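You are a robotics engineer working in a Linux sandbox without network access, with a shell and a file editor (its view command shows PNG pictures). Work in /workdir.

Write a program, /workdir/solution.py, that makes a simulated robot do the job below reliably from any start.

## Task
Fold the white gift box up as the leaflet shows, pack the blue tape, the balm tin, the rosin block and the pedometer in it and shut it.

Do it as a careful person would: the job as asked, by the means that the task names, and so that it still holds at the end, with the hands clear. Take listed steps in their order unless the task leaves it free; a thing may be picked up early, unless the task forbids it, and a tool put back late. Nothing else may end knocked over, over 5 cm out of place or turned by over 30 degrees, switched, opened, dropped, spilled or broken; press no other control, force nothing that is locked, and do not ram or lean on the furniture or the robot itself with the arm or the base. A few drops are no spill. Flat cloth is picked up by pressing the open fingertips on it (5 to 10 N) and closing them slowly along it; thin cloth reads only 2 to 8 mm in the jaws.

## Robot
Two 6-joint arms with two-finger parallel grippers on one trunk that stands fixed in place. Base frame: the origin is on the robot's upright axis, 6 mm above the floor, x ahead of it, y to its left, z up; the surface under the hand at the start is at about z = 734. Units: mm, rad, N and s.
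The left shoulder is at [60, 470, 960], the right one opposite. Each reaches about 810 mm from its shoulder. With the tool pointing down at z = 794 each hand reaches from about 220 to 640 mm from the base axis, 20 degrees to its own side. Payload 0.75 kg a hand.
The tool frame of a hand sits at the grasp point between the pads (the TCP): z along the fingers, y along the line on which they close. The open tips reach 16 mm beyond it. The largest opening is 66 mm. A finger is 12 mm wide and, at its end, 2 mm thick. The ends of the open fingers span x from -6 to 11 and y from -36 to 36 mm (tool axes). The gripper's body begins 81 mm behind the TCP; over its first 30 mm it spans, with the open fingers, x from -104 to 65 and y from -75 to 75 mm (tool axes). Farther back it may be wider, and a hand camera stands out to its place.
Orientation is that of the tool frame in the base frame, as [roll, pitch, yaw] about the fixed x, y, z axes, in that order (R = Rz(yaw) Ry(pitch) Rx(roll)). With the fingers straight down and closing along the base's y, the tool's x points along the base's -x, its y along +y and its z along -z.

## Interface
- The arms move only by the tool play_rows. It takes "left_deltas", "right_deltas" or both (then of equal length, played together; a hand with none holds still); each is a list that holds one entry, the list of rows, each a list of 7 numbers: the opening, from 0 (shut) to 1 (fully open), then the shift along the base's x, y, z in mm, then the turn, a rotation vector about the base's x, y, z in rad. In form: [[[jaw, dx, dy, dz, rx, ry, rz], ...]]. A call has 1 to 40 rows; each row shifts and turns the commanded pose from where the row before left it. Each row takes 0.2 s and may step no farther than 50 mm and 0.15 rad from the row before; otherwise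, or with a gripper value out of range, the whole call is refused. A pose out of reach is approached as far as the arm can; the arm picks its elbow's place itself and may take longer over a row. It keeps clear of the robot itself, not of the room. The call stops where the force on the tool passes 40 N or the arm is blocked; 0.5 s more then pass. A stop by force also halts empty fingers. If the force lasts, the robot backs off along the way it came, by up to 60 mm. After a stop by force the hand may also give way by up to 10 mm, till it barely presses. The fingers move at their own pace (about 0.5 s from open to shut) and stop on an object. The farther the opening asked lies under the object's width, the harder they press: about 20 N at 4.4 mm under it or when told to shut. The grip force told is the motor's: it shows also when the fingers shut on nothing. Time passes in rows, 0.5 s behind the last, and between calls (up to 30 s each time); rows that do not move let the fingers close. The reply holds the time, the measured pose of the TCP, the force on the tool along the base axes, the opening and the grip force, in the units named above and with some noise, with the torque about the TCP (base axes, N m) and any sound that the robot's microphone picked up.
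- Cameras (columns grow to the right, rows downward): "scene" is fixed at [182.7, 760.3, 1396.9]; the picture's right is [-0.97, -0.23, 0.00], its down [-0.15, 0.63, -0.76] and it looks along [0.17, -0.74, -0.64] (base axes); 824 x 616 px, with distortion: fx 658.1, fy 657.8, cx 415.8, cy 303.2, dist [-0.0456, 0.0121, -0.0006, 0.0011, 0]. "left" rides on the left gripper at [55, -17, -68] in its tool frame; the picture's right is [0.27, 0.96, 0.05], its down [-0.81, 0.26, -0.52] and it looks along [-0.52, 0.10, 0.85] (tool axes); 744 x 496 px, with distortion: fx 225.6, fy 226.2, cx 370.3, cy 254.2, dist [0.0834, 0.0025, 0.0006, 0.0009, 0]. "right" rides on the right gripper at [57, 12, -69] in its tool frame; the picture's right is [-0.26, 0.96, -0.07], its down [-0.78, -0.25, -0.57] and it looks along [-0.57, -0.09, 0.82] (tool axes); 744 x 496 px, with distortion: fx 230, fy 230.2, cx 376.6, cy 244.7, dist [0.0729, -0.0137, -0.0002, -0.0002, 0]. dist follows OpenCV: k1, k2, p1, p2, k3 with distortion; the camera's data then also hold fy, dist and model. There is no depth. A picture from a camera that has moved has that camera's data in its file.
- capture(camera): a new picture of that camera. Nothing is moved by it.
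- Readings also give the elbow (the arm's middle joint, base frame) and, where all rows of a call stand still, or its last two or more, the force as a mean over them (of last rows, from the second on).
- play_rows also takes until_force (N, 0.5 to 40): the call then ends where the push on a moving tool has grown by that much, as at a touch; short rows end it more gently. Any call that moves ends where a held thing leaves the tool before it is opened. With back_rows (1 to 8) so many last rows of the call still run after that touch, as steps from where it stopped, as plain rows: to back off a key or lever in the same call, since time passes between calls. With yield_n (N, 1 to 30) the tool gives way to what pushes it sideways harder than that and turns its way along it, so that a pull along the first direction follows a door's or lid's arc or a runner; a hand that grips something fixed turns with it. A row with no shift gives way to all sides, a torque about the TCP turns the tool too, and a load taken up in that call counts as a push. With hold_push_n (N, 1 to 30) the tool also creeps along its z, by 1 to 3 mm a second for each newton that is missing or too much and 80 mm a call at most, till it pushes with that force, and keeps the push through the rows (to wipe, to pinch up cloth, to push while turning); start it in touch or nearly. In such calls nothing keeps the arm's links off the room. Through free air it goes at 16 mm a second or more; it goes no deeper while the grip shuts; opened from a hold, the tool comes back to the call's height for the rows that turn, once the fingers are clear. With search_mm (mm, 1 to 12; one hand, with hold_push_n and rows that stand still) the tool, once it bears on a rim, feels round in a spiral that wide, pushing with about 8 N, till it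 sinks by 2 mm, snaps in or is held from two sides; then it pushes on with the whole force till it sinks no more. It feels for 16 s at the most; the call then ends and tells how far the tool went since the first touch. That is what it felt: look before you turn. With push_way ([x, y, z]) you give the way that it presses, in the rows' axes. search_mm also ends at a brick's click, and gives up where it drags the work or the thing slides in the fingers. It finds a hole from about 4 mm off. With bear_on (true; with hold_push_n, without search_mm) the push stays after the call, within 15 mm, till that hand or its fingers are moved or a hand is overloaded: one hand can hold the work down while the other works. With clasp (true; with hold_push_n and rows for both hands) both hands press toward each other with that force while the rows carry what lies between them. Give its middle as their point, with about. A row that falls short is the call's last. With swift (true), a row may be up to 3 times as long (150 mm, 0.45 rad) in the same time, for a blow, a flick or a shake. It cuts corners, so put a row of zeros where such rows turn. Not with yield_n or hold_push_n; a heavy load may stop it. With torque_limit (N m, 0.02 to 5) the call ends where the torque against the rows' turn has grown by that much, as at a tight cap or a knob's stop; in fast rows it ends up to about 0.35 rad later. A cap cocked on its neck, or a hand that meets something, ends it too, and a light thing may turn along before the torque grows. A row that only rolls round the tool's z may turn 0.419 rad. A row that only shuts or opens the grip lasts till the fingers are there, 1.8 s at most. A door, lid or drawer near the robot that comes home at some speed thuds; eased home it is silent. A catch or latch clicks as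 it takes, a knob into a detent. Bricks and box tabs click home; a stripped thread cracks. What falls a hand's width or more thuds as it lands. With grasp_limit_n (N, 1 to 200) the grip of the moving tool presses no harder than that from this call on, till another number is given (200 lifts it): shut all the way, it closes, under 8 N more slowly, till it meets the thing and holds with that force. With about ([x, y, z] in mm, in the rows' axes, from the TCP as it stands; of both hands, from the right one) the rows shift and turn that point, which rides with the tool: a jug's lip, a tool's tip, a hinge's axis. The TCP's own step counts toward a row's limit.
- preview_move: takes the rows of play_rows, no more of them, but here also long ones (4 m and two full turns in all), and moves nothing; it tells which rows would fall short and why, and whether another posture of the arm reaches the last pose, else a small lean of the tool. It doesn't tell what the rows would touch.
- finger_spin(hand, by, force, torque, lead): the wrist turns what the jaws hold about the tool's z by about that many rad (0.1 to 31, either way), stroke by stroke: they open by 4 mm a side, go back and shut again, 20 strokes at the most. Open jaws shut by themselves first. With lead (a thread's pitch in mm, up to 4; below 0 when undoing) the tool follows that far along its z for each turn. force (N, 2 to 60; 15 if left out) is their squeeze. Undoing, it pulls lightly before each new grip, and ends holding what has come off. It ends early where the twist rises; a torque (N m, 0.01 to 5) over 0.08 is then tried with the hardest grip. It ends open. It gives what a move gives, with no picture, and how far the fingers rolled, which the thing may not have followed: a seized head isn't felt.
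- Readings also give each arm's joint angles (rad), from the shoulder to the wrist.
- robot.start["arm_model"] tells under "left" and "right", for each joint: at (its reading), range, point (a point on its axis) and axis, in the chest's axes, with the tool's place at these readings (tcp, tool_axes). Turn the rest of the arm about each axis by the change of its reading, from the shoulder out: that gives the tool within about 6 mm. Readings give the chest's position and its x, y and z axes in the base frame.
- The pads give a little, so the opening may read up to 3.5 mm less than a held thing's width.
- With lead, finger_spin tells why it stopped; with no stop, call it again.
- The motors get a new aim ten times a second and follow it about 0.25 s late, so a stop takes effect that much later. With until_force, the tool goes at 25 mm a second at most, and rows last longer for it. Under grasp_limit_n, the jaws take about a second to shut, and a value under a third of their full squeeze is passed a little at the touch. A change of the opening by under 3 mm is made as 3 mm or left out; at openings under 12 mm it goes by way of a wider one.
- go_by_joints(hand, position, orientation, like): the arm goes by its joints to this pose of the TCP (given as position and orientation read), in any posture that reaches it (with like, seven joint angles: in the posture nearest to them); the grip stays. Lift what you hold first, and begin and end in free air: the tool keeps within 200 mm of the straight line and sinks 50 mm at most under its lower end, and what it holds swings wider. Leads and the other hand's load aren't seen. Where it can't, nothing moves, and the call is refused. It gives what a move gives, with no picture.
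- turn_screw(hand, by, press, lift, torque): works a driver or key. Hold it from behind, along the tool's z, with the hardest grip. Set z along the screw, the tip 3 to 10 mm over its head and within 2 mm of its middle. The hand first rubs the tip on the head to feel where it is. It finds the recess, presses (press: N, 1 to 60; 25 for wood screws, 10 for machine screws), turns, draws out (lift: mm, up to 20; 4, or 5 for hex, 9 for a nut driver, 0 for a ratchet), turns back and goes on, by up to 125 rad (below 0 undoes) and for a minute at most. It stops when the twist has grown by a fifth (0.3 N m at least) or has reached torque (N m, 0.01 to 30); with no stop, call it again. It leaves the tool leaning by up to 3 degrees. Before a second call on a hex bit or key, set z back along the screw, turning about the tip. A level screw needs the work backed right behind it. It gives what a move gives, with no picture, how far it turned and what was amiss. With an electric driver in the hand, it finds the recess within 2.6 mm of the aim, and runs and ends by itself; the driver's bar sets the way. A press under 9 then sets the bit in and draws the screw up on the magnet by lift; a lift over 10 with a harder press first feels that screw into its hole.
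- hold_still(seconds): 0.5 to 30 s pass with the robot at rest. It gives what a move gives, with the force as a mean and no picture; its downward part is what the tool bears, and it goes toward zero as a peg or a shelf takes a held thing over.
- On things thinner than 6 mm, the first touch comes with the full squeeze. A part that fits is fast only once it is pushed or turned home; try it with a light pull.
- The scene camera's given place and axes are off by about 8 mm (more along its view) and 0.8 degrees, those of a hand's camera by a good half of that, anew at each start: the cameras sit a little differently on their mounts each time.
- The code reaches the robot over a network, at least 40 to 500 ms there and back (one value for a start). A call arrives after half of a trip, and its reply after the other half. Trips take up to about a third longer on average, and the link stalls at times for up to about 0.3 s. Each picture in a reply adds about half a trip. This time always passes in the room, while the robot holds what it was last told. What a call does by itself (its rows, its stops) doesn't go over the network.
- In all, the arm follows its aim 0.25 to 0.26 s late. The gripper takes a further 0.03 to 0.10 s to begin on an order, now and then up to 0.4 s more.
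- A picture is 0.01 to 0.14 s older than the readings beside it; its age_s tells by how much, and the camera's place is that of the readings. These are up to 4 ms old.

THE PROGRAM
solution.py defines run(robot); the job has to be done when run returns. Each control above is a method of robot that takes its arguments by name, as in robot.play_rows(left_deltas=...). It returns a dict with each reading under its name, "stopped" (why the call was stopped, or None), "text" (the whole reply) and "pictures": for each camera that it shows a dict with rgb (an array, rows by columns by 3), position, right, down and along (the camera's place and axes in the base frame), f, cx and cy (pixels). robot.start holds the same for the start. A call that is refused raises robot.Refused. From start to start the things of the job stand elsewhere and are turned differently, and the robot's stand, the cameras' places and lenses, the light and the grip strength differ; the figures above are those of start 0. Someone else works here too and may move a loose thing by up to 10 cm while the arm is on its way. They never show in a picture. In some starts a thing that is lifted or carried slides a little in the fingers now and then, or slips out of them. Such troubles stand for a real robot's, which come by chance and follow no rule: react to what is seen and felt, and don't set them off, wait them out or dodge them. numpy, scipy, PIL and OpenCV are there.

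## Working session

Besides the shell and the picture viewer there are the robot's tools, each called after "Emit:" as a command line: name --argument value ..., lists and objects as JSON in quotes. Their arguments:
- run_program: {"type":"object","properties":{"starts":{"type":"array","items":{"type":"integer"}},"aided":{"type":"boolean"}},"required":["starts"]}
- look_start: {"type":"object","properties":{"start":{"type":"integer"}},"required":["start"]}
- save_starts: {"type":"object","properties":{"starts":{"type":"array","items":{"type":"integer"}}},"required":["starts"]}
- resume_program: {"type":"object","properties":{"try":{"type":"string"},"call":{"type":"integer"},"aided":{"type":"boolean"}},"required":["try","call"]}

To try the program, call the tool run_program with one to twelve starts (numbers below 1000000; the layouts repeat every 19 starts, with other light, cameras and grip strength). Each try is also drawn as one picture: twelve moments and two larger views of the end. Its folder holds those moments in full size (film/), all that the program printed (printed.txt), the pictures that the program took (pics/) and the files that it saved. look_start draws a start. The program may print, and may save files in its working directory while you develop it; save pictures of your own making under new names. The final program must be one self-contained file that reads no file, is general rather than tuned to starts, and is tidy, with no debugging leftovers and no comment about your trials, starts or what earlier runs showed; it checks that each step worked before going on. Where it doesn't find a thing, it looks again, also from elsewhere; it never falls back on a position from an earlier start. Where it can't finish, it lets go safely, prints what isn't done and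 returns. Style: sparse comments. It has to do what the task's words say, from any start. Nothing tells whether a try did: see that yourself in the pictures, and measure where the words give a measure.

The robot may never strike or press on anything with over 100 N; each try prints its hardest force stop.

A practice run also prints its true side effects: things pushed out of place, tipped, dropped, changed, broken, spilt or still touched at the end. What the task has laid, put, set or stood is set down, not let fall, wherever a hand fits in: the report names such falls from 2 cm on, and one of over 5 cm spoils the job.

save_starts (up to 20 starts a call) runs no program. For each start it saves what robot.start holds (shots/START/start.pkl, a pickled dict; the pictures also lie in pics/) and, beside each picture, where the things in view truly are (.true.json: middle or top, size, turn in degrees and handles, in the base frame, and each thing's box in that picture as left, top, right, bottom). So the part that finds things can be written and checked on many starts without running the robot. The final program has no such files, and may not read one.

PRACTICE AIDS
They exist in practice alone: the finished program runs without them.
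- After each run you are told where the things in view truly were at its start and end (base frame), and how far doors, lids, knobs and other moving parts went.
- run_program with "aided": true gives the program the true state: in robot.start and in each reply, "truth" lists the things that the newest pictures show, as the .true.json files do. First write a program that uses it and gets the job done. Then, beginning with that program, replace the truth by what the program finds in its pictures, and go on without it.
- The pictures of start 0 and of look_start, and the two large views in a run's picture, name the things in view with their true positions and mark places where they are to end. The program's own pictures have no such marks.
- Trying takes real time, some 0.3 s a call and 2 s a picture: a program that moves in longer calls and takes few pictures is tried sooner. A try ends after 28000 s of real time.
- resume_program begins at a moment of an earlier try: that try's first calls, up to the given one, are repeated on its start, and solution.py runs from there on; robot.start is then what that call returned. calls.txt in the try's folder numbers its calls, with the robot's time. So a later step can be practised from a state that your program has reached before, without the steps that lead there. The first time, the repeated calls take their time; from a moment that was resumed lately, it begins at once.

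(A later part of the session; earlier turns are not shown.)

```bash
cd /workdir && cat src/45_room.py src/50_job.py dev/harness.py dev/build.py dev/mock.py dev/lib.py dev/ed.py
```

```text
# ---------------------------------------------------------------- planning

# Balls (x, y, z, radius) that cover a hand and one finger, measured from the fingertips.
PALM = np.array([(x, y, -104, 17) for x in (-14, 14) for y in (-62, -31, 0, 31, 62)] + [
    (56, 0, -98, 20), (-86, 0, -133, 29), (-50, 0, -128, 24), (0, 0, -140, 36), (0, 0, -180, 34), (0, 0, -216, 40)], float)
FINGER = np.array([(0, 2, -7, 6), (0, 5, -19, 9), (-9, 7, -34, 9), (9, 7, -34, 9), (-15, 11, -52, 12),
                   (15, 11, -52, 12), (-19, 15, -74, 15), (19, 15, -74, 15)], float)
TRUNK_X, TRUNK_Z = 180, 833


def balls(arm, q, jaw):
    T, _, points = arm.chain(q + arm.offset)
    finger = FINGER + (0, jaw / 2, 0, 0)
    hand = np.vstack([finger, finger * (1, -1, 1, 1), PALM])
    forearm = [np.r_[points[3] + (points[2] - points[3]) * t, 36] for t in (0.2, 0.4, 0.6, 0.8)]
    return np.vstack([np.c_[apply(T, hand[:, :3]), hand[:, 3]], forearm])


def clearance(A, B):
    return (cdist(A[:, :3], B[:, :3]) - A[:, 3:] - B[:, 3]).min() if len(B) else 999.0


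def tight(room, wanted):
    """A cost that is 0 with the wanted room, 1 with none, and steep beyond."""
    return max(0, 1 - room / wanted) ** 2


class Option:
    """One way for an arm to do a stroke, given as (pose, jaw) stops, with what speaks against it."""

    def __init__(self, arm, stops, cost=0.0, avoid=(), smooth=True, **choices):
        self.__dict__.update(choices, arm=arm, stops=stops, cost=cost, avoid=avoid, smooth=smooth)


class Planner(Rig):
    """Chooses postures and free paths that keep clear of the robot, the room and the box."""

    def __init__(self, robot):
        super().__init__(robot)
        self.box, self.table, self.things = None, 0.0, np.zeros((0, 4))

    def other(self, arm):
        return self.arms[arm is self.left]

    def body(self, arm):
        return balls(arm, arm.q, arm.width)

    def room(self, B):
        trunk = np.maximum(B[:, 0] - TRUNK_X, B[:, 2] - TRUNK_Z) - B[:, 3]
        table = (B[:, 2] - B[:, 3] - self.table)[B[:, 3] > 15]
        bases = np.array([np.r_[arm.shoulder - Z * 90, 135] for arm in self.arms])
        return min(trunk.min(), table.min() + 8, clearance(B, self.things), clearance(B, bases))

    def rate(self, options, keep=40):
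        """The best of the options, with the costs of reach and of nearness to the room added."""
        for option in options:
            arm = option.arm
            option.q = np.array([arm.joints(stop[0]) for stop in option.stops])
            turns = abs(np.diff(option.q, axis=0)).max(initial=0)
            option.cost += tight(min(map(arm.margin, option.q)), 0.16) + max(0, turns - 0.7) ** 2 * 4 * option.smooth
            option.cost += max(0, abs(option.q[:, 3]).max() - 1.3)
        rated = []
        for option in sorted(options, key=lambda o: o.cost)[:3 * keep]:
            option.balls = np.vstack([balls(option.arm, q, stop[1]) for q, stop in zip(option.q, option.stops)])
            option.cost += tight(self.room(option.balls), 16)
            option.cost += tight(clearance(option.balls[option.balls[:, 3] > 10], option.avoid), 16)
            rated.append(option)
        return sorted(rated, key=lambda o: o.cost)[:keep]

    def choose(self, options, others=None, worst=2.5):
        """The best option, or the best pair of options for the two arms."""
        options = self.rate(options)
        partners = self.rate(others) if others else [Option(None, [], balls=self.body(self.other(options[0].arm)))]
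        cost, pair = np.inf, None
        for a, b in sorted(product(options, partners), key=lambda p: p[0].cost + p[1].cost):
            if a.cost + b.cost < cost and (c := a.cost + b.cost + tight(clearance(a.balls, b.balls), 16)) < cost:
                cost, pair = c, (a, b)
        self.cost = cost
        if cost > worst:
            raise Failed("there is no room for the hands")
        return pair if others else pair[0]

    def route(self, arm, T, jaw):
        """Joint waypoints to T through free air, or None."""
        q, other = arm.joints(T), self.body(self.other(arm))
        card = self.box.balls() if self.box else np.zeros((0, 4))

        def room(q):
            B = balls(arm, q, max(jaw, arm.jaw))
            return min(self.room(B), clearance(B, other), clearance(B, card), B[0, 2] - self.table, 20)

        def over(T, height, back):
            away = unit((arm.shoulder - T[:3, 3]) * (0.3, 1, 0)) * back
            q = arm.joints(shift(*away[:2], max(0, self.table + height - T[2, 3])) @ T)
            return np.clip(q, *arm.limits.T)

        if clearance(balls(arm, q, jaw), other) < 0:
            return None
        needed, best = min(room(arm.goal), room(q)) - 3, (-np.inf, None)
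        for back, height in product((0, 50, 110, 170), (0, 70, 110, 160, 220, 290)):
            ways = [arm.goal, over(arm.target, height, back), over(T, height, back), q]
            free = min(room(a + (b - a) * t) for a, b in zip(ways, ways[1:])
                       for t in np.linspace(0, 1, int((abs(b - a) * (25, 25, 20, 8, 10, 5)).max()) + 2))
            best = max(best, (free, ways[1:]), key=lambda b: b[0])
            if free >= needed:
                break
        return best[1] if best[0] >= min(needed, 2) else None

    def goto(self, arm, T, jaw):
        other = self.other(arm)
        ways = self.route(arm, T, jaw)
        if not other.busy and (not ways or clearance(balls(arm, ways[-1], jaw), self.body(other)) < 25):
            self.swing(other, self.route(other, other.rest, other.jaw) or [other.goal], other.jaw)
            ways = self.route(arm, T, jaw)
        if not ways:
            raise Failed(f"the {arm.name} hand has no free way")
        self.swing(arm, ways, jaw)

    def approach(self, arm, T, jaw, height=60, short=10):
        """Come down on T from above, and stop a little short of it."""
        self.goto(arm, shift(0, 0, height) @ T, jaw)
        arm.busy = True
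        self.move(arm, shift(0, 0, short) @ T)
        self.settle(arm)

    def leave(self, arm, height=60, jaw=None):
        self.work(arm, (shift(0, 0, height) @ arm.target, arm.jaw if jaw is None else jaw), step=12)
        arm.busy = False
        self.sync(arm)

    def park(self, arm):
        self.goto(arm, arm.rest, OPEN)


# ---------------------------------------------------------------- the job

class Job(Planner):
    STEPS = ("find_blank", "calibrate_both")

    def __init__(self, robot):
        super().__init__(robot)
        self.survey = Survey(self)

    def look(self, arm=None):
        name = arm.name if arm else "scene"
        return View(self.robot.capture(camera=name)["pictures"][name], arm)

    def adopt_survey(self):
        self.box, self.table = Box(self.survey.box), self.survey.z - CARD / 2

    def spot_blank(self, view):
        camera = self.survey.camera(view.arm)
        found = fit_blank(view, inv(camera) @ search_blank(view, camera, self.survey.z, rad(np.arange(-180, 180, 4))))
        if found:
            self.survey.new_place(camera @ found[0])
            self.survey.add(view, *found)
            self.adopt_survey()
        return bool(found)

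    def sight_blank(self, arm):
        view, camera = self.look(arm), self.survey.camera(arm)
        found = fit_blank(view, inv(camera) @ self.survey.box)
        if not found:
            yaws = heading(self.survey.box) + rad(np.arange(-9, 10, 3))
            found = fit_blank(view, inv(camera) @ search_blank(view, camera, self.survey.z, yaws, self.survey.box[:2, 3]))
        if found:
            self.survey.add(view, *found)
            self.adopt_survey()
        return bool(found)

    def find_blank(self):
        if self.spot_blank(View(self.robot.start["pictures"]["scene"])):
            return
        raise Failed("the flat box was not found")

    def viewpoints(self, arm, count):
        """Varied postures from which the hand's camera sees much of the blank."""
        rng, options = np.random.default_rng(1), []
        for _ in range(3000):
            p = apply(self.survey.box, rng.uniform((-90, -260, 55), (50, 200, 170)))
            T = tool(p, rng.uniform(-180, 180), rng.uniform(-32, 32, 2))
            q, body = arm.joints(T), apply(T, (-20, 0, -110))
            rays = unit(apply(inv(T @ arm.bracket) @ self.survey.box, BLANK[0][::8]))
            seen = (abs(rays[:, 0]) < 1.3 * rays[:, 2]) & (abs(rays[:, 1] / rays[:, 2] + 0.45) < 0.5)
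            if (arm.margin(q) > 0.12 and abs(q[3]) < 1.3 and seen.mean() > 0.45
                    and body[0] > 280 and apply(inv(self.survey.box), body)[0] < 90):
                options.append(q)
        options = np.array(options)
        chosen = [options[norm(options - np.median(options, 0)).argmin()]]
        while len(chosen) < count:
            apart = norm((options[:, None] - chosen) * [3, 3, 2, 2, 1.5, 0.8]).min(1)
            chosen.append(options[apart.argmax()])
        return [arm.fk(q + arm.offset) for q in chosen[:1] + sorted(chosen[1:], key=lambda q: q[5])]

    def touch(self, arm, T):
        """Lower the shut fingertips from above T until they rest on something."""
        self.move(arm, (shift(0, 0, 25) @ T, 0), shift(0, 0, 16) @ T)
        self.settle(arm)
        for height in np.arange(12, -25, -4):
            before = arm.at[2, 3]
            self.work(arm, shift(0, 0, height) @ T, step=2)
            if before - arm.at[2, 3] < 1.5 and arm.at[2, 3] - arm.target[2, 3] > 3:
                return
        raise Failed("the fingertips did not meet the card")

    def calibrate(self, arm):
        for T in self.viewpoints(arm, 9):
            self.goto(arm, T, OPEN)
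            print(self.sight_blank(arm), gap(arm.at, arm.target)*vec(1,1000), end=' ')
        print('\n',arm.servo*1000)
        T = self.survey.box @ tool((-20, -40 + 40 * arm.side, CARD / 2), -40 * arm.side)
        self.goto(arm, shift(0, 0, 70) @ T, 0)
        self.touch(arm, T)
        self.survey.touches.append((arm, arm.q))
        self.survey.adjust()
        self.adopt_survey()
        print(arm.offset*1000, arm.mount, self.survey.z, self.survey.places, np.sqrt(np.mean(self.survey.misses**2)))
        self.move(arm, shift(0, 0, 100) @ arm.target)
        self.park(arm)

    def calibrate_both(self):
        self.calibrate(self.left)
        self.calibrate(self.right)

import pickle, base64, zlib, io, traceback, time
np.set_printoptions(precision=1,suppress=True,linewidth=200)
SHORT={'left side':'Ls','right side':'Rs','left front ear':'Lf','right front ear':'Rf','left back ear':'Lb','right back ear':'Rb','front wall':'F','wall top':'T','inner wall':'I','back wall':'B','lid':'lid','left lid wing':'Lw','right lid wing':'Rw','lid flap':'flap'}
JOB=[]; LOG=[]; SEEN={}
class Spy:
    def __init__(s,robot): s.r=robot; s.start=robot.start; s.Refused=robot.Refused; s.n=0; s.last=robot.start; s.move=robot.start; s.keys=set(robot.start)|{'taken'}; s.pics=[]
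    def __getattr__(s,k):
        f=getattr(s.r,k)
        def g(**kw):
            s.n+=1
            try: r=s.last=f(**kw)
            except s.Refused as e: s.n-=1; print('   [',s.n,k,'refused',str(e)[:150],']'); raise
            if 't' in r: s.move=r
            if k=='play_rows' and JOB:
                for a in JOB[0].arms: a.read(r); LOG.append((s.n,a.name,a.ik(a.aim),a.q,r[a.name+'_wrist_force'],r[a.name+'_torque'],a.way,r['stopped'],a.name+'_deltas' in kw))
            for l in r['text'].splitlines():
                if k not in ('preview_move','capture') and l.split(':')[0] not in s.keys and 'allow a turn' not in l and 'stops so far' not in l and '_mean ' not in l: print('   [',s.n,l[:400],']')
            return r
        return g
class Pk(pickle.Pickler):
    def persistent_id(s,o):
        if isinstance(o,Spy): return 'spy'
        if isinstance(o,type) and o.__module__==Spy.__module__: return o.__name__
def true_state(job,cam='scene',reply=None):
    r=reply or job.robot.capture(camera=cam); o={}
    for t in r.get('truth',[]):
        n=t['name'][15:]
        if n in SHORT: o[SHORT[n]]=t['now']
        elif t['name']=='white gift box': o['box']=t['centre']+[t['yaw'],t['tilt']]
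    return o
def T_(job,label='',cam='scene',only=None):
    o=true_state(job,cam); m=job.robot.move
    s=' '.join(f'{k}={v:.0f}' for k,v in o.items() if k!='box' and (abs(v-SEEN.get(k,0))>1.2 or k in (only or '')) and not SEEN.update({k:v}))
    hs=''; f=lambda v:','.join(f'{x:.0f}' for x in v)
    for a in job.arms:
        p=apply(inv(job.box.place),a.at[:3,3])
        if p[2]<200 and cam in ('scene',a.name): hs+=f" {a.name[0]}({f(p[:2])},{p[2]:.1f})e({f(p-apply(inv(job.box.place),a.target[:3,3]))})w{a.width:.0f}g{m[a.name+'_finger_force']:.0f}F({f(a.push@job.box.place[:3,:3])}){norm(m[a.name+'_wrist_force']):.0f}"
    print(f'#{job.robot.n} {label}: {s} B({f(o.get("box",[]))}){hs}'); return o


LONG={'front wall':'front','wall top':'top','inner wall':'inner','back wall':'back','left lid wing':'left wing','right lid wing':'right wing','lid flap':'flap'}
def true_box(job,cam='scene'):
    """true box in the calibrated frame"""
    if not hasattr(job,'tb'): job.tb=job.box; job.gauge=None
    if 'MOCK' in globals(): return job.box
    b=Box(np.eye(4),job.box.angles); got=[]; seen=set()
    for cam in ('scene','right','left'):
        for t in job.robot.capture(camera=cam)['truth']:
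            n=t['name'][15:]; n=LONG.get(n,n) if t['name']!='white gift box' else 'floor'
            if n in PANELS: b.angles[n]=t.get('now',0); seen.add(n); got+=[(n,t['centre'])]*(n not in ('lid','flap','left wing','right wing'))
        if b.angles['back']<5 or {'back','lid'}<=seen: break
    def mid(n):
        o=np.array(PANELS[n][3]); return np.r_[(o.min(0)+o.max(0))/2,0]-Y*1.5*(n=='inner')
    P=np.array([apply(b.frame(n),mid(n)) for n,_ in got]); Q=np.array([c for _,c in got]); p,q=P-P.mean(0),Q-Q.mean(0)
    R=rot(Z*np.arctan2(np.cross(p,q)[:,2].sum(),(p*q)[:,:2].sum())); T=pose(R,Q.mean(0)-R@P.mean(0)); T[2,3]=0
    if job.gauge is None: job.gauge=job.box.place@inv(T)
    b.place=job.gauge@T; job.tb=b; job.box=b; return b
_choose=Planner.choose
def choose(j,*a,**k):
    r=_choose(j,*a,worst=999)
    if j.cost>(0 if 'MOCK' in globals() else 0.8): why(j,*(r if isinstance(r,tuple) else (r,)))
    if j.cost>k.get('worst',2.5): raise Failed('no room')
    return r
Planner.choose=choose
def checkpoint(job,name):
    with open(f'ck_{name}_{job.robot.n}.pkl','wb') as f: Pk(f).dump((job,job.robot.n))
def run(robot):
    spy=Spy(robot)
    if STATE:
        class Up(pickle.Unpickler):
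            def persistent_load(s,k): return spy if k=='spy' else globals()[k]
        job,spy.n=Up(io.BytesIO(zlib.decompress(base64.b64decode(STATE)))).load()
        if isinstance(job.box,np.ndarray): job.adopt_survey(); job.things=np.zeros((0,4))
        for a in job.arms: a.force=np.r_[getattr(a,'force',FREE),FREE][:6]
    else: job=Job(spy)
    steps=list(Job.STEPS); JOB.append(job)
    if STATE: steps=steps[steps.index(OPT['stage'])+1:] if OPT['stage'] in steps else []
    if 'to' in OPT: steps=steps[:steps.index(OPT['to'])+1] if OPT['to'] in steps else []
    try:
        for s in steps:
            getattr(job,s)(); checkpoint(job,s)
        if 'exp' in OPT: globals()[OPT['exp']](job)
    except Exception as e:
        print('File "'+' > '.join(f'{t.name}:{t.lineno}' for t in traceback.extract_tb(e.__traceback__)[1:]),repr(e)[:80])
    pickle.dump(LOG,open('servo.pkl','wb'))
def why(j,*os):
    s=f'cost {j.cost:.2f}'
    for o in os:
        m=np.minimum(o.q-o.arm.limits[:,0],o.arm.limits[:,1]-o.q).min(0)
        s+=f' | {o.arm.name[0]} j{m.argmin()} {m.min():.2f} q3 {abs(o.q[:,3]).max():.1f} room {j.room(o.balls):.0f} {getattr(o,"k",getattr(o,"at",""))}'
    if len(os)>1: s+=f' | apart {clearance(os[0].balls,os[1].balls):.0f}'
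    print(s)
import sys, glob, base64, zlib, os
a=sys.argv[1:]
src=''.join(open(f).read() for f in sorted(glob.glob('/workdir/src/*.py')))
if a[:1]!=['final']:
    o=dict(x.split('=') for x in a); st='None'
    if 'from' in o:
        run,stage=o['from'].split(':'); f=glob.glob(f'/workdir/runs/{run}/ck_{stage}_[0-9]*.pkl')[0]
        st=repr(base64.b64encode(zlib.compress(open(f,'rb').read()))); print('resume',f'runs/{run}','call',f.split('_')[-1][:-4]); o['stage']=stage
    src+=f'\nSTATE={st}\nOPT={o!r}\n'+open('/workdir/dev/harness.py').read()
    if 'exp' in o: src+=open('/workdir/dev/exp.py').read()
compile(src,'solution.py','exec')
open('/workdir/solution.py','w').write(src)
"""dry run of solution.py on a purely kinematic robot"""
import runpy, pickle, numpy as np, os, sys, gc, io, contextlib
from scipy.spatial.transform import Rotation as Rot
os.makedirs('/workdir/tmp/mock',exist_ok=True); os.chdir('/workdir/tmp/mock')
G={'__name__':'sol'}; exec(compile(open('/workdir/solution.py').read(),'/workdir/solution.py','exec'),G)
class Robot:
    Refused=RuntimeError
    start=pickle.load(open(f'/workdir/shots/{sys.argv[1] if len(sys.argv)>1 else 0}/start.pkl','rb')); job=None
    def rep(s,**k):
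        s.job=s.job or [o for o in gc.get_objects() if isinstance(o,G['Job'])][0]; r=dict(s.start)
        for a in s.job.arms:
            T=a.fk(a.goal)@G['shift'](0,0,-16); r[a.name+'_position']=T[:3,3].tolist(); r[a.name+'_orientation']=Rot.from_matrix(T[:3,:3]).as_euler('xyz').tolist(); r[a.name+'_width']=a.jaw
        return r
    preview_move=play_rows=go_by_joints=capture=hold_still=rep
G['MOCK']=True; G['checkpoint']=lambda *a:None
o=io.StringIO()
with contextlib.redirect_stdout(o): G['run'](Robot())
t=o.getvalue(); print('mock:','\n'.join(l for l in t.splitlines() if l[:1]!='#')[-2500:])
import glob, pickle, numpy as np
exec(''.join(open(f).read() for f in sorted(glob.glob('/workdir/src/*.py'))))
np.set_printoptions(precision=1,suppress=True,linewidth=200)
def start(s): return pickle.load(open(f'/workdir/shots/{s}/start.pkl','rb'))
import json
def truth(s):
    tr={}
    for f in glob.glob(f'/workdir/shots/{s}/pics/*.true.json'):
        for t in json.load(open(f))['things']: tr[t['name']]=t
    tr.setdefault('gift goods tray',dict(centre=[503,-223,tr['white gift box']['centre'][2]+4],yaw=0))
    return tr
def sub(f,*pairs):
    f='/workdir/'+f; s=open(f).read()
    for a,b in zip(pairs[::2],pairs[1::2]):
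        assert s.count(a)==1,(f,a,s.count(a)); s=s.replace(a,b)
    open(f,'w').write(s)
import re
def setdef(f,code):
    """replace (or append) the def/method that code starts with"""
    f='/workdir/'+f; s=open(f).read(); code=code.strip('\n')
    ind=re.match(r' *',code).group()
    for part in re.split(r'\n+(?=%sdef )'%ind,code):
        name=re.match(r' *def (\w+)',part).group(1); sep='\n\n' if ind else '\n\n\n'
        m=re.search(r'^%sdef %s\(.*?(?=^ {0,%d}\S|\Z)'%(ind,name,len(ind)),s,re.S|re.M)
        s=s[:m.start()]+part+sep+s[m.end():] if m else s.rstrip('\n')+sep+part+'\n\n'
    open(f,'w').write(s)
def deldef(f,*names):
    f='/workdir/'+f; s=open(f).read()
    for name in names:
        ind=re.search(r'^( *)def %s\('%name,s,re.M).group(1)
        m=re.search(r'^%sdef %s\(.*?(?=^ {0,%d}\S|\Z)'%(ind,name,len(ind)),s,re.S|re.M); s=s[:m.start()]+s[m.end():]
    open(f,'w').write(s)
```

```bash
cd /workdir && cat dev/exp.py dev/station.py
```

```text
def leaning(arm,p,spin,lean,swing=0):
    """tool at p, leaning toward the shoulder turned by swing"""
    d=arm.shoulder-p; a=np.arctan2(d[1],d[0])
    return level(*p,a+rad(swing))@tool((0,0,0),180+spin-swing,(lean,0))
def holds(j,arm,spots,avoid=()):
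    o=[]
    for (x,y),spin,(lean,sw) in product(spots,(-135,-90,-45,0,45,90,135),[(0,0)]+list(product((20,35,50),(-50,0,50)))):
        T=leaning(arm,apply(j.box.place,(x,y,1.5)),spin,lean,sw); c=np.tanh(T[2,:2]*-8)*(6,2)
        o.append(Option(arm,[(T@shift(*-c,0),0)],(lean/120)**2+(spin/900)**2,avoid,at=(x,y,spin,lean,sw)))
    return o
def hold(j,o,F=20):
    T,jaw=o.stops[0]; j.approach(o.arm,T,jaw,60); j.work(o.arm,T,(T,jaw,-Z*F))
def pad(C,x,z,along,out,spin,w,side=0):
    return C@turn(vec(x,along,z),Y,-out)@turn(vec(x,along,z),X,-side)@tool((x+w/2,along,z),spin)
def edge(r,t): return -r*np.cos(rad(t))-1.5*np.sin(rad(t)),r*np.sin(rad(t))-1.5*np.cos(rad(t))
def lever(j,arm,name,G=5,to=36):
    b=true_box(j); s=1 if name[0]=='r' else -1; opp=('left side','right side')[s<0]; th=b.angles[opp]
    C=b.crease(name)@pose(rot(Z*np.pi)); inw=C[:3,0]; e=vec(*edge(48.1,th))-(163,0); r=norm(e); t0=deg(np.arctan2(e[1]+1.5,-e[0]))
    o=[Option(arm,[(pad(C,*edge(r,t),0,6,sp,66,sd),66) for t in (t0,t0+to/2,t0+to)],(sd/60)**2,al=0,sp=sp,k=sd) for sd in ((0,-15,15,-25,25) if th>8 else (0,)) for sp in (90,-90)]
    w,h=j.choose(o,holds(j,j.other(arm),[(s*89,0)]))
    hold(j,h); C=true_box(j).crease(name)@pose(rot(Z*np.pi))
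    P=lambda x,z,wd=66: pad(C,x,z,w.al,6,w.sp,wd,w.k)
    T=P(e[0]-4,-1.5); j.approach(arm,T,66); j.work(arm,T,(T,66,-Z*4)); T=P(e[0],-1.5,58)
    j.work(arm,(T,30,-Z*3+inw*5),step=30,grasp_limit_n=G); j.grip(arm,30)
    for ts in ((1,3,6,10,15,20,26,to),(25,18)):
        j.work(arm,*[(P(*(edge(r,t+t0)-vec(0,e[1]+1.5)),58),30,inw*5+Z*2) for t in ts],step=3); o=T_(j,ts[-1],arm.name)
        if 0<arm.width<32 and 'MOCK' not in globals(): break
    j.work(arm,(shift(*(-inw*8))@arm.target,66),grasp_limit_n=200); j.leave(arm,40); j.leave(h.arm); j.box.angles[name]=12; T_(j,'rest',arm.name)
def fold_side(j,arm,name,to=165):
    b=true_box(j); s=1 if name[0]=='r' else -1; th=b.angles[name]; C=b.crease(name); inw=C[:3,0]
    def P(t,al,sp,side,back=0):
        x,z=edge(48.1,t); out=np.interp(t,(0,60,90),(12,12,0))
        if t<=90: dz=min(z+1,10); return pad(C,x+dz*np.tan(rad(out))-back,z-dz,al,out,sp,50,side)
        return pad(C,*edge(38.1,t),al,0,sp,50,side)
    o=[Option(arm,[(P(t,-al,sp,-side),50) for t in (th,60,100,150)],(al/150)**2+(side/100)**2,k=(-al,sp,-side)) for al in (0,25) for sp in (90,-90) for side in (0,15,30,40)]
    w,h=j.choose(o,holds(j,j.other(arm),product((0,-20*s),(-20*s,-40*s))))
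    hold(j,h); C=true_box(j).crease(name)
    j.approach(arm,P(th,*w.k,6),50); j.work(arm,P(th,*w.k,6))
    for ts in ((th,25,35,45,60,75,90,105,120,135,145,152,160),):
        j.work(arm,*[(P(t,*w.k),50,(inw*max(np.sin(rad(t)),t<90)+Z*np.cos(rad(t))*0.6)*6) for t in ts]); T_(j,ts[-1],arm.name)
    j.robot.hold_still(seconds=10); T_(j,'dwell',arm.name)
    j.work(arm,*[P(t,*w.k) for t in (140,120,100,80,70)],step=6); j.leave(arm); j.leave(h.arm); j.box.angles[name]=82; T_(j,'rest',arm.name)
def e3(j):
    L,R=j.arms
    steps=dict(side1=lambda:fold_side(j,R,'left side'),side2=lambda:fold_side(j,L,'right side'),ears1=lambda:ears(j,R,('left front ear','right front ear')),
      nudged=lambda:(nudge(j,R,'left side'),nudge(j,L,'right side')),front=lambda:tipup(j,L,'front',[(0,-103)],list(product([(82.5,y,25) for y in (20,50)],(90,-90),(0,20),(0,-15),(0,))),45),rolled=lambda:roll(j,R),
      seated=lambda:carry(j,R,410,70,2),ears2=lambda:ears(j,L,('left back ear','right back ear')),
      back=lambda:tipup(j,R,'back',[(0,103)],list(product([(-81.5,y,14) for y in (-10,-20)],(90,-90),(-35,-25),(0,-8),(0,))),38),
      up=lambda:(raise_lid(j,L,120),carry(j,R,385,50,22)),wing1=lambda:wing(j,L,'right wing',156),wing2=lambda:wing(j,L,'left wing',156),flap=lambda:wing(j,L,'flap',110),packed=lambda:pack(j,R),shut=lambda:shut(j))
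    ks=list(steps)
    for k in ks[ks.index(OPT['stage'])+1 if OPT['stage'] in ks else 0:]:
        steps[k](); checkpoint(j,k)
        if k==OPT.get('end'): break


def drag2(j,x,y,yaw,F=7):
    L,R=j.arms; b=true_box(j); D=level(x,y,b.place[2,3],rad(yaw))@inv(b.place); o=[]
    for arm,spots in ((L,[(0,160),(0,220)]),(R,[(0,-160),(-40,-110)])):
        o.append(holds(j,arm,spots))
        for k in o[-1]: T=k.stops[0][0]; k.stops.append((pose(T[:3,:3],apply(D,T[:3,3])),0))
    pair=j.choose(*o)
    for k in pair: hold(j,k,F)
    n=max(gap(k.stops[0][0],k.stops[1][0])[0] for k in pair)//5+1
    j.play({k.arm:k.arm.line([(blend(k.stops[0][0],k.stops[1][0],t),0,-Z*F+0.45*F*unit(k.stops[1][0][:3,3]-k.stops[0][0][:3,3])) for t in np.arange(n+1)/n],8) for k in pair},False)
    T_(j,'drag')
    for k in pair: j.work(k.arm,k.arm.target); j.leave(k.arm)
    j.box.place=D@b.place; true_box(j)


def postures(leans=(20,35,50)):
    return [(sp,l,sw) for sp,(l,sw) in product((-135,-90,-45,0,45,90,135),[(0,0)]+list(product(leans,(-50,0,50))))]


def ears(j,arm,names,to=145):
    b=true_box(j)
    for name in names:
        s=1 if name[0]=='r' else -1; f=-1 if 'front' in name else 1
        def P(t,k):
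            e=rad(t); r=48; x,y=s*(82.5+1.5*np.cos(e)-r*np.sin(e)),f*(83+r*np.cos(e)+7*np.sin(e))
            return j.box.place@tool((x,y,11),k[0],(s*np.interp(t,(80,145),(4,-15)),f*k[1]*np.interp(t,(-10,60),(k[2],1))))@shift(0,18*s*np.sign(k[0]),0),36
        o=[Option(arm,[P(t,k) for t in (-20,30,60,90,to)],((k[1]-25)/30)**2,k=k) for k in product((90,-90),(17,25,35),(0,1))]
        w,h=j.choose(o,holds(j,j.other(arm),[(0,0),(0,-f*40)])); hold(j,h,18); true_box(j)
        j.approach(arm,P(j.box.angles[name]-18,w.k)[0],36,55,0)
        for ts in ((-10,0,15,30,45,60,75,90,105,120,135,to),):
            j.work(arm,*[P(t,w.k) for t in ts],step=4); T_(j,ts[-1],arm.name)
        j.robot.hold_still(seconds=5)
        j.work(arm,*[P(t,w.k) for t in (120,95,70,60)],step=8); j.leave(arm); j.leave(h.arm); j.box.angles[name]=80; T_(j,'rest')


def roll(j,arm):
    b=true_box(j); th=b.angles['front']; assert th>12
    def P(x,z,lam,w,k): return j.box.crease('front')@turn(vec(x,0,z),Y,-lam)@turn(vec(x,0,z),X,-k[1])@tool((x-w/2,0,z),k[0]),w
    up=[(*edge(r,t),45,0,0) for r,t in ((112,th-8),(88,th-8),(88,40),(88,55),(88,70),(88,90))]
    over=[(17,84,42,26,2),(33,72,38,44,4),(39,54,27,46,5),(38,38,14,41,6),(33,24,6,35,6),(28,14,0,30,4),(26,6,-5,31,2)]
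    o=[Option(arm,[P(*s[:4],k) for s in up[1::2]+over],(k[1]/70)**2,k=k) for k in product((90,-90),(0,-12,12,-24,24))]
    w,h=j.choose(o,holds(j,j.other(arm),[(0,0),(0,30),(0,60)])); hold(j,h); inw=true_box(j).crease('front')[:3,0]
    j.approach(arm,*P(*up[0][:4],w.k),60,0)
    for ss in (up+over[:4],over[4:]):
        j.work(arm,*[P(*s[:4],w.k)+(inw*3-Z*s[4],) for s in ss],step=4); T_(j,ss[-1][1],arm.name)
    shut=lambda w,**k: j.robot.play_rows(**{arm.name+'_deltas':[[arm.row(arm.aim,w)]*2]},**k)
    shut(0); T_(j,'squeeze',arm.name)
    for lam in (-5,4,-5,4,-5): j.work(arm,P(3.5,7,lam,0,w.k)+(inw*-8,)); T_(j,lam,arm.name)
    j.work(arm,P(3.5,7,0,0,w.k))
    shut(30); T_(j,'open',arm.name); j.leave(arm,70); j.leave(h.arm); j.box.angles.update(front=90,top=90,inner=90); T_(j,'rest')


def nudge(j,arm,name,to=96):
    b=true_box(j); s=1 if name[0]=='r' else -1; th=b.angles[name]; C=b.crease(name); inw=C[:3,0]
    P=lambda t,al,sp,side: pad(C,edge(48.1,t)[0],34,al,0,sp,40,side)
    o=[Option(arm,[(P(t,-al,sp,-side),40) for t in (th-15,to)],(al/150)**2+(side/100)**2,k=(-al,sp,-side)) for al in (0,25) for sp in (90,-90) for side in (0,15,30,40)]
    w,h=j.choose(o,holds(j,j.other(arm),product((0,-20*s),(-20*s,-40*s))))
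    hold(j,h); C=true_box(j).crease(name)
    j.approach(arm,P(th-15,*w.k),40,40,0); j.work(arm,(P(to,*w.k),40,inw*3)); j.robot.hold_still(seconds=5); T_(j,'nudge',arm.name)
    j.work(arm,P(70,*w.k)); j.leave(arm,40); j.leave(h.arm); j.box.angles[name]=85; T_(j,'rest',arm.name)


def tipup(j,arm,name,spots,grips,to):
    def P(t,k):
        g,sp,l0,l1,lx=k; C=j.box.crease(name); M=C@turn(vec(0,0,0),Y,-t)@inv(C)@j.box.place
        return j.box.place@tool(apply(inv(j.box.place)@M,g),sp,(lx,l0+(l1-l0)*t/to))
    true_box(j); o=[Option(arm,[(P(t,k),30) for t in (0,to/2,to)],(to-abs(k[2]-k[3]))/100,k=k) for k in grips]
    w,h=j.choose(o,holds(j,j.other(arm),spots)); hold(j,h); true_box(j)
    j.approach(arm,P(0,w.k),30,50,0); j.grip(arm,0); T_(j,'pinch',arm.name)
    for ts in ((5,10),(20,),(30,to)):
        j.work(arm,*[(P(t,w.k),0,Z*2) for t in ts],step=6); T_(j,ts[-1])
    j.robot.hold_still(seconds=3); j.work(arm,P(to*0.75,w.k),P(to*0.55,w.k),step=6); j.leave(h.arm,70)
    j.work(arm,P(to*0.25,w.k),P(0,w.k),step=6); j.grip(arm,30); j.leave(arm,50); j.box.angles[name]=to*0.55; T_(j,'rest')


def raise_lid(j,arm,to=135):
    b=true_box(j); th=b.angles['back']; assert th>8
    def P(t,r,k):
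        x,_,z=apply(inv(j.box.crease('back'))@posed(j,back=min(t,90),lid=max(t-90,0)).frame('lid'),(0,86.6+r,-2.5))
        return pad(j.box.crease('back'),x,z,0,k[1],k[0],0,k[2]),0
    path=[(266,th-4),(232,th-4)]+[(232,t) for t in np.linspace(th+8,to,9)]
    o=[Option(arm,[P(t,r,k) for r,t in path[::2]],(k[2]/70)**2,k=k) for k in product((90,-90),(35,45),(0,-15,15))]
    w,h=j.choose(o,holds(j,j.other(arm),[(0,0),(0,-30)],posed(j,back=90,lid=to-90).balls())); hold(j,h); true_box(j)
    j.approach(arm,*P(*path[0][::-1],w.k),60,0); j.work(arm,*[P(t,r,w.k) for r,t in path],step=8); j.robot.hold_still(seconds=10); T_(j,to)
    j.work(arm,*[P(t,232,w.k) for t in (120,105,90,75,60,45)],P(45,275,w.k),step=10); j.leave(arm); j.leave(h.arm); j.box.angles.update(back=45,lid=16); T_(j,'rest')


def wing(j,arm,name,to=125):
    true_box(j); flap=name=='flap'; s=1 if name[0]=='r' else -1
    P=lambda t,k: astride(posed(j,back=j.box.angles['back']-flap*np.interp(t,(to*0.6,to),(0,j.box.angles['back']-16))).crease(name),t,26,k)
    cones=[(c,0) for c in (60,75,90,105,120)] if flap else [(90-s*(90-c),-32*s) for c in (35,40)]
    ks=[(sp,*c) for sp in (0,180) for c in cones]; lid=j.box.balls([n for n in ('lid','flap','left wing','right wing') if n!=name])
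    w,h=j.choose([Option(arm,[(P(0,k)[0]@shift(0,0,-55),36)]+[P(t,k) for t in np.linspace(0,to,7)],0,(),k=k) for k in ks],holds(j,j.other(arm),[(0,0),(0,-30)],j.box.balls())); hold(j,h); true_box(j)
    T=P(0,w.k)[0]; j.goto(arm,T@shift(0,0,-55),36); arm.busy=True; j.move(arm,T); j.settle(arm); j.grip(arm,0)
    j.work(arm,*[P(t,w.k) for t in np.linspace(0,to-20,9)]); T_(j,to-20,arm.name); j.work(arm,P(to,w.k)); T_(j,to,arm.name); T_(j,to)
    j.robot.hold_still(seconds=8); j.work(arm,*[P(t,w.k) for t in (to-15,to-30,to*0.62)],step=5); j.grip(arm,20); j.work(arm,arm.target@shift(0,0,-55),step=12); j.sync(arm)
    j.box.angles[name]=to*0.59; j.leave(arm,5); j.leave(h.arm); T_(j,'rest',arm.name)


def carry(j,arm,x,y,yaw):
    b=true_box(j); to=level(x,y,b.place[2,3],rad(yaw))
    w=j.choose([Option(arm,[(B@tool((0,-83,28),sp),36) for B in (b.place,to)]) for sp in (0,180)]); (A,_),(B,_)=w.stops
    j.approach(arm,A,36,50,0); j.grip(arm,0); j.work(arm,B,step=6); j.grip(arm,36); j.leave(arm); j.box.place=to; T_(j,'carried')


def posed(j,**a): return Box(j.box.place,{**j.box.angles,**a})


def pack(j,arm):
    for name,spot in (('rosin block',(35,35)),('balm tin',(-35,35)),('blue tape',(35,-33)),('pedometer',(-35,-33))):
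        true_box(j); tr={t['name']:t for t in j.robot.capture(camera='right').get('truth',[])+j.robot.capture(camera='scene').get('truth',[])}
        t=tr.get(name,dict(centre=(330,-230,748),yaw=0,size=(45,55,20))); p=apply(j.gauge,t['centre'])*(1,1,0)+Z*(j.table+11); w=t['size'][0]
        sp=[t['yaw']+90+k for k in (0,180)] if name[0] in 'rp' else [dict(bl=60,ba=80)[name[:2]]+k for k in (0,180)]
        o=j.choose([Option(arm,[(tool(p,a)@pose(rot(Y*l)),66),(j.box.place@tool((*spot,8.5),b)@pose(rot(Y*l)),w)],l*l,smooth=False) for a in sp for b in (0,90,180,-90) for l in rad([0,-15,15,-25,25,-35,35])]); (A,_),(B,_)=o.stops
        j.approach(arm,A,66,50,0); j.grip(arm,0)
        j.move(arm,shift(0,0,65)@A); j.swing(arm,[arm.joints(pose(arm.fk(o.q[0]+(o.q[1]-o.q[0])*t+arm.offset)[:3,:3],blend(A,B,t)[:3,3]+Z*68)) for t in np.linspace(0.1,1,8)],0); j.move(arm,shift(0,0,10)@B); j.settle(arm); j.work(arm,B); j.grip(arm,w+10); j.leave(arm,70)


def shut(j):
    L,R=j.arms; b=true_box(j); b0,l0=b.angles['back'],b.angles['lid']
    def P(back,lid,r,k,off=0):
        lean=np.interp(back+lid,(40,90,150,180),(70,50,25,10)); off+=6*abs(np.sin(rad(180-back-lid-lean)))
        p=apply(inv(j.box.place)@posed(j,back=back,lid=lid).frame('lid'),(0,134.4+r,-1.5-off))
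        return j.box.place@tool(p,k[0],(k[1],lean)),0
    path=[(b0,l0,150,25),(b0+10,l0,150,0),(60,15,130,0),(75,20,90,0),(85,25,50,0),(90,35,45,0),(90,50,45,0),(90,64,45,0)]
    S=lambda y,z,k:(j.box.place@tool((0,y-6*np.cos(rad(k[2])),z-6*np.sin(rad(k[2]))),k[0],(k[1],-k[2])),0)
    F=lambda lid,flap,k:S(*apply(inv(j.box.place)@posed(j,back=90,lid=lid,flap=flap).frame('flap'),(0,297.5+20,-1.5))[1:],k)
    w,h=j.choose([Option(L,[P(*s[:3],k,s[3]) for s in path],(k[1]/60)**2,k=k) for k in product((0,180),(0,-15,15,-30))],
      [Option(R,[S(-88,44,k),F(64,60,k),F(80,104,k)],(k[1]/60)**2,k=k) for k in product((0,180),(0,-15,15,-30),(28,38,45,55))])
    j.approach(R,*S(-96,44,h.k),40,0); j.work(R,S(-89,44,h.k))
    j.goto(L,*P(*path[0][:3],w.k,50)); L.busy=True
    j.work(L,*[P(*s[:3],w.k,s[3])+(-Z*4*(s[1]>30),) for s in path],step=5); T_(j,'down')
    j.work(R,S(-105,44,h.k),S(-105,120,h.k),F(64,45,h.k),step=8); T_(j,'there')
    for lid,fl in ((64,73),(66,90),(70,104),(75,108),(80,108)):
        j.play({L:L.line([P(90,lid,45,w.k)+(-Z*7,)],1),R:R.line([F(lid,fl,h.k)+(Y*4*(fl>80),)],3)},False); T_(j,(lid,fl))
    j.work(R,S(-100,72,h.k)); T_(j,'clear'); j.work(L,P(90,90,45,w.k)+(-Z*10,)); T_(j,90)
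    j.work(R,S(-100,85,h.k),S(-56,85,h.k),S(-56,56,h.k),S(-56,56,h.k)+(-Z*15,),step=5); T_(j,'press'); j.robot.hold_still(seconds=15)
    j.leave(L); T_(j,'one'); j.leave(R); j.box.angles.update(back=90,lid=90); j.park(L); j.robot.hold_still(seconds=25); T_(j,'rest',only='B lid flap Lw Rw')


def astride(C,t,r,k,w=0):
    T=pose(np.c_[-X,Z,Y],(-r,k[2],0))@pose(rot(Y*rad(-k[1]))@rot(Z*rad(k[0])))
    return C@turn(vec(0,0,0),Y,t)@T,w


def squeeze(j,arm,name,to=163):
    th=true_box(j).angles[name]; s=1 if name[0]=='r' else -1
    def Q(t,k,r=26,more=0): return astride(j.box.crease(name),t/2-90,-r*np.sin(rad(t/2)),k,2*r*np.cos(rad(t/2))+3+more)
    w,h=j.choose([Option(arm,[(Q(th,k)[0]@shift(0,0,-55),60)]+[Q(t,k) for t in (th,100,130,to)],((abs(k[1]-90)-45)/60)**2,k=k) for k in product((0,180),[90-s*(90-c) for c in (28,38,50,65,80)],(-10*s,))],holds(j,j.other(arm),[(0,0),(0,-30)],j.box.balls())); hold(j,h); true_box(j)
    T,jaw=Q(th,w.k,more=16); j.goto(arm,T@shift(0,0,-55),jaw); arm.busy=True; j.move(arm,T); j.settle(arm); T_(j,'astride',arm.name)
    for ts in ((th,100,120),(140,155,to)): j.work(arm,*[Q(t,w.k) for t in ts],step=2); T_(j,ts[-1],arm.name)
    j.robot.hold_still(seconds=8); j.work(arm,Q(130,w.k),Q(90,w.k,more=10)); j.work(arm,arm.target@shift(0,0,-55),step=12); j.box.angles[name]=to*0.59
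    j.leave(arm,5); j.leave(h.arm); T_(j,'rest',arm.name)

"""costs of the planned ops (solution.py as built) at several box places: station.py x,y,yaw ..."""
import pickle, numpy as np, os, sys, io, contextlib, multiprocessing as mp
os.environ['OMP_NUM_THREADS']='1'; os.chdir('/workdir/tmp/mock')
def one(st):
    G={'__name__':'sol'}; exec(compile(open('/workdir/solution.py').read(),'/workdir/solution.py','exec'),G)
    class Robot:
        Refused=RuntimeError; start=pickle.load(open('/workdir/shots/0/start.pkl','rb'))
        def rep(s,**k): return dict(s.start)
        preview_move=play_rows=go_by_joints=capture=hold_still=rep
    G['MOCK']=True; J=G['Job']; out=[]; cs=[]
    def play(j,paths,*a,**k):
        for arm,p in paths.items(): arm.q=arm.goal=p[-1][0]; arm.jaw=arm.width=p[-1][1]
    def goto(j,arm,T,jaw): play(j,{arm:[(arm.joints(T),jaw)]})
    def leave(j,arm,*a,**k): goto(j,arm,arm.rest,0)
    def choose(j,*a,**k): r=G['_choose'](j,*a,worst=1e9); cs.append(j.cost); return r
    def ck(j,name): out.append(name+' '+'/'.join(f'{min(c,9.9):.1f}' for c in cs)); cs.clear()
    J.play,J.goto,J.leave,J.choose=play,goto,leave,choose; J.sync=J.settle=lambda *a,**k:None; G['checkpoint']=ck; G['carry']=lambda *a:0; G['T_']=lambda *a,**k:{}
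    e=G[G['OPT']['exp']]
    def ex(j):
        j.box.place=G['level'](st[0],st[1],j.box.place[2,3],np.radians(st[2]))
        for a in j.arms: leave(j,a)
        e(j)
    G[G['OPT']['exp']]=ex; o=io.StringIO()
    with contextlib.redirect_stdout(o): G['run'](Robot())
    return f'{st} '+' '.join(out)+' '+o.getvalue()[-150:].strip()
from itertools import product
sts=[s for a in sys.argv[1:] for s in product(*[list(map(int,p.split('/'))) for p in a.split(',')])]
with mp.Pool() as p: print('\n'.join(p.map(one,sts)))
```

```bash
cd /workdir && ls runs | tr '\n' ' '; echo; ls runs/058_start0 runs/058_start0/pics | head -60; du -sh runs; df -h . | tail -1; nproc; free -g | head -2
```

```text
002_start9 003_start9 004_start0 004_start16 004_start2 005_start0 005_start16 006_start0 007_start0 008_start0 009_start0 010_start0 011_start0 012_start0 013_start0 014_start0 015_start0 016_start0 017_start0 018_start0 019_start0 020_start0 021_start0 022_start0 023_start0 024_start0 025_start0 026_start0 027_start0 028_start0 029_start0 030_start0 031_start0 032_start0 033_start0 034_start0 035_start0 036_start0 037_start0 038_start0 039_start0 040_start0 041_start0 042_start0 043_start0 044_start0 045_start0 046_start0 047_start0 048_start0 049_start0 050_start0 051_start0 052_start0 053_start0 054_start0 055_start0 056_start0 057_start0 058_start0 059_start0 
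runs/058_start0:
calls.txt
ck_shut_689.pkl
film
film.png
pics
printed.txt
servo.pkl
solution.py

runs/058_start0/pics:
731_scene.json
731_scene.png
732_right.json
732_right.png
733_left.json
733_left.png
742_scene.json
742_scene.png
744_scene.json
744_scene.png
746_scene.json
746_scene.png
748_scene.json
748_scene.png
750_scene.json
750_scene.png
752_scene.json
752_scene.png
754_scene.json
754_scene.png
756_scene.json
756_scene.png
758_scene.json
758_scene.png
760_scene.json
760_scene.png
764_scene.json
764_scene.png
769_scene.json
769_scene.png
1.1G	runs
/dev/vda        252G  2.6G   79G   4% /
2
               total        used        free      shared  buff/cache   available
Mem:               3           0           3           0           0           3
```

```bash
cd /workdir && python3 - <<'E'
import json,glob
f=sorted(glob.glob('shots/0/pics/*scene*.true.json'))[0]
for t in json.load(open(f))['things']: print(json.dumps(t)[:330])
E
```

```text
{"name": "white gift box", "centre": [390.0, 57.0, 735.0], "size": [163.0, 173.0, 3.0], "yaw": -14.0, "tilt": 0, "foot_top_z": [734.0, 737.0], "box": [310, 284, 460, 387]}
{"name": "blue tape", "centre": [272.0, -260.0, 748.0], "size": [46.0, 44.0, 20.0], "yaw": 16.0, "tilt": 0, "foot_top_z": [738.0, 758.0], "box": [483, 213, 508, 235]}
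{"name": "white gift box inside", "top": [391.0, 58.0, 737.0], "size": [136.0, 136.0], "yaw": -14.0}
{"name": "balm tin", "centre": [288.0, -204.0, 748.0], "size": [49.0, 49.0, 20.0], "yaw": -5.0, "tilt": 0, "foot_top_z": [738.0, 758.0], "box": [468, 228, 496, 252]}
{"name": "rosin block", "centre": [359.0, -218.0, 748.0], "size": [45.0, 55.0, 20.0], "yaw": 115.0, "tilt": 0, "foot_top_z": [738.0, 758.0], "box": [427, 218, 462, 243]}
{"name": "pedometer", "centre": [374.0, -292.0, 747.0], "size": [40.0, 54.0, 18.0], "yaw": 23.0, "tilt": 0, "foot_top_z": [738.0, 756.0], "box": [432, 197, 458, 219]}
{"name": "white gift box left front ear", "centre": [261.0, -28.0, 735.0], "handles": [[266.0, -52.0, 735.0]], "moves": "turns", "axis": [-0.97, 0.23, 0.0], "pivot": [268.0, 1.0, 735.0], "now": -0.0, "shut_open": [90.0, 0.0], "box": [461, 295, 496, 324]}
{"name": "white gift box front wall", "centre": [364.0, -51.0, 735.0], "moves": "turns", "axis": [-0.97, 0.23, 0.0], "pivot": [370.0, -28.0, 735.0], "now": -0.0, "shut_open": [90.0, 0.0], "box": [370, 269, 473, 314]}
{"name": "white gift box left side", "centre": [288.0, 81.0, 735.0], "moves": "turns", "axis": [0.23, 0.97, 0.0], "pivot": [311.0, 76.0, 735.0], "now": 0.0, "shut_open": [90.0, 0.0], "box": [409, 315, 487, 398]}
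{"name": "white gift box wall top", "centre": [358.0, -78.0, 735.0], "moves": "turns", "axis": [-0.97, 0.23, 0.0], "pivot": [359.0, -74.0, 735.0], "now": -0.0, "shut_open": [90.0, 0.0], "box": [386, 267, 472, 296]}
{"name": "white gift box inner wall", "centre": [352.0, -104.0, 735.0], "handles": [[348.0, -119.0, 735.0]], "moves": "turns", "axis": [-0.97, 0.23, 0.0], "pivot": [357.0, -81.0, 735.0], "now": 0.0, "shut_open": [90.0, 0.0], "box": [387, 254, 481, 294]}
{"name": "gift goods tray", "centre": [313.0, -247.0, 739.0], "size": [170.0, 200.0, 10.0], "yaw": -92.0, "tilt": 0, "foot_top_z": [734.0, 744.0], "box": [408, 197, 532, 265]}
{"name": "white gift box right front ear", "centre": [467.0, -77.0, 735.0], "handles": [[457.0, -99.0, 735.0]], "moves": "turns", "axis": [-0.97, 0.23, 0.0], "pivot": [474.0, -49.0, 735.0], "now": -0.0, "shut_open": [90.0, 0.0], "box": [345, 260, 385, 285]}
{"name": "white gift box left back ear", "centre": [314.0, 188.0, 735.0], "handles": [[328.0, 206.0, 735.0]], "moves": "turns", "axis": [0.97, -0.23, 0.0], "pivot": [307.0, 162.0, 735.0], "now": 0.0, "shut_open": [90.0, 0.0], "box": [392, 385, 439, 422]}
{"name": "white gift box right side", "centre": [493.0, 32.0, 735.0], "moves": "turns", "axis": [-0.23, -0.97, 0.0], "pivot": [470.0, 38.0, 735.0], "now": 0.0, "shut_open": [90.0, 0.0], "box": [284, 277, 368, 348]}
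{"name": "white gift box back wall", "centre": [416.0, 164.0, 735.0], "moves": "turns", "axis": [0.97, -0.23, 0.0], "pivot": [411.0, 141.0, 735.0], "now": -0.0, "shut_open": [90.0, 0.0], "box": [291, 348, 408, 411]}
```

```bash
cd /workdir && cat tmp/crop.py; ls runs/056_start0/pics | grep png | tr '\n' ' '; ls runs/045_start0/pics | grep png | tr '\n' ' '; ls runs/010_start0/pics | grep png | tr '\n' ' '
```

```text
import cv2, numpy as np, sys
out=sys.argv[1]; cols=int(sys.argv[2]); sc=float(sys.argv[3]); x0,y0,x1,y1=map(int,sys.argv[4].split(',')); fs=sys.argv[5:]
o=[]
for f in fs:
    c=cv2.resize(cv2.imread(f)[y0:y1,x0:x1],None,fx=sc,fy=sc,interpolation=cv2.INTER_CUBIC if sc>1 else cv2.INTER_AREA)
    c=(255*(c/255.)**0.7).astype(np.uint8)
    cv2.putText(c,f.split('/')[-1][:-4],(3,15),0,0.5,(0,0,255),1); o.append(c)
while len(o)%cols: o.append(o[0]*0)
cv2.imwrite(out,np.vstack([np.hstack(o[i:i+cols]) for i in range(0,len(o),cols)]))
510_scene.png 511_scene.png 512_right.png 513_left.png 518_scene.png 519_right.png 520_left.png 535_left.png 536_scene.png 537_right.png 538_left.png 544_scene.png 545_right.png 546_left.png 549_left.png 551_left.png 557_left.png 565_left.png 566_scene.png 567_right.png 568_left.png 572_scene.png 573_right.png 590_left.png 592_scene.png 593_right.png 594_left.png 603_scene.png 604_scene.png 605_right.png 606_left.png 611_scene.png 612_right.png 615_left.png 617_left.png 621_left.png 629_left.png 630_scene.png 631_right.png 632_left.png 636_scene.png 637_right.png 638_left.png 653_left.png 654_scene.png 655_right.png 656_scene.png 667_scene.png 668_right.png 669_left.png 670_right.png 671_scene.png 686_scene.png 687_right.png 688_left.png 689_right.png 690_scene.png 706_scene.png 707_right.png 708_left.png 709_right.png 710_scene.png 722_scene.png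 723_right.png 724_left.png 730_scene.png 732_scene.png 734_scene.png 736_scene.png 738_scene.png 740_scene.png 742_scene.png 744_scene.png 746_scene.png 748_scene.png 750_scene.png 752_scene.png 754_scene.png 757_scene.png 759_scene.png 767_scene.png 387_scene.png 388_scene.png 393_right.png 396_right.png 397_scene.png 405_scene.png 406_scene.png 412_scene.png 418_left.png 425_scene.png 429_scene.png 434_left.png 441_scene.png 442_scene.png 447_scene.png 451_right.png 453_left.png 455_left.png 000_left.png 000_right.png 000_scene.png 004_left.png 007_left.png 010_left.png 012_left.png 015_left.png 018_left.png 020_left.png 023_left.png 026_left.png 042_right.png 045_right.png 047_right.png 050_right.png 052_right.png 056_right.png 059_right.png 061_right.png 064_right.png 082_scene.png 090_left.png 092_left.png 095_left.png 097_left.png 099_left.png 101_left.png 104_left.png 106_left.png 108_scene.png 113_scene.png 115_scene.png 117_scene.png 119_scene.png 
```

View /workdir/start0/pics/000_scene.png

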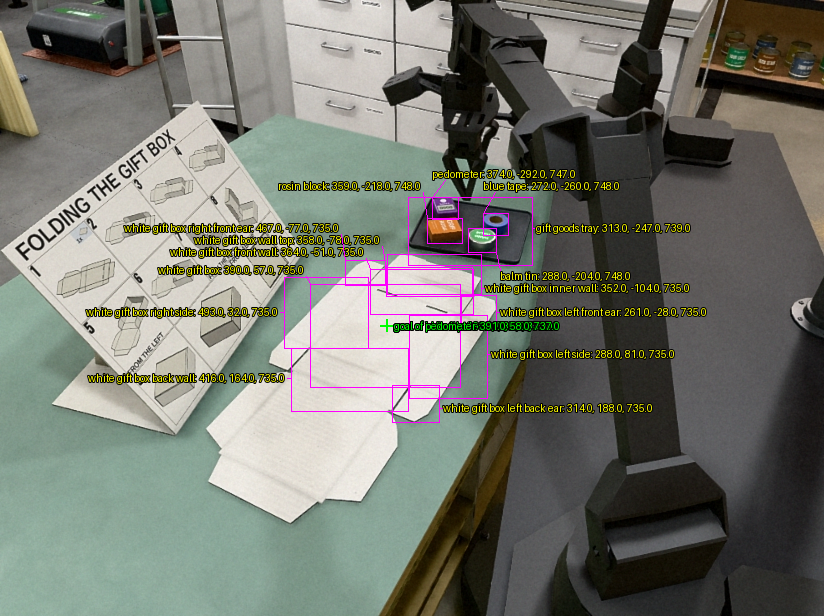

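```bash
cd /workdir && python3 tmp/crop.py tmp/a.png 2 1 0,0,744,496 runs/056_start0/pics/{512_right,519_right,637_right,638_left}.png runs/045_start0/pics/{393_right,418_left}.png
```

```text
(no output)
```

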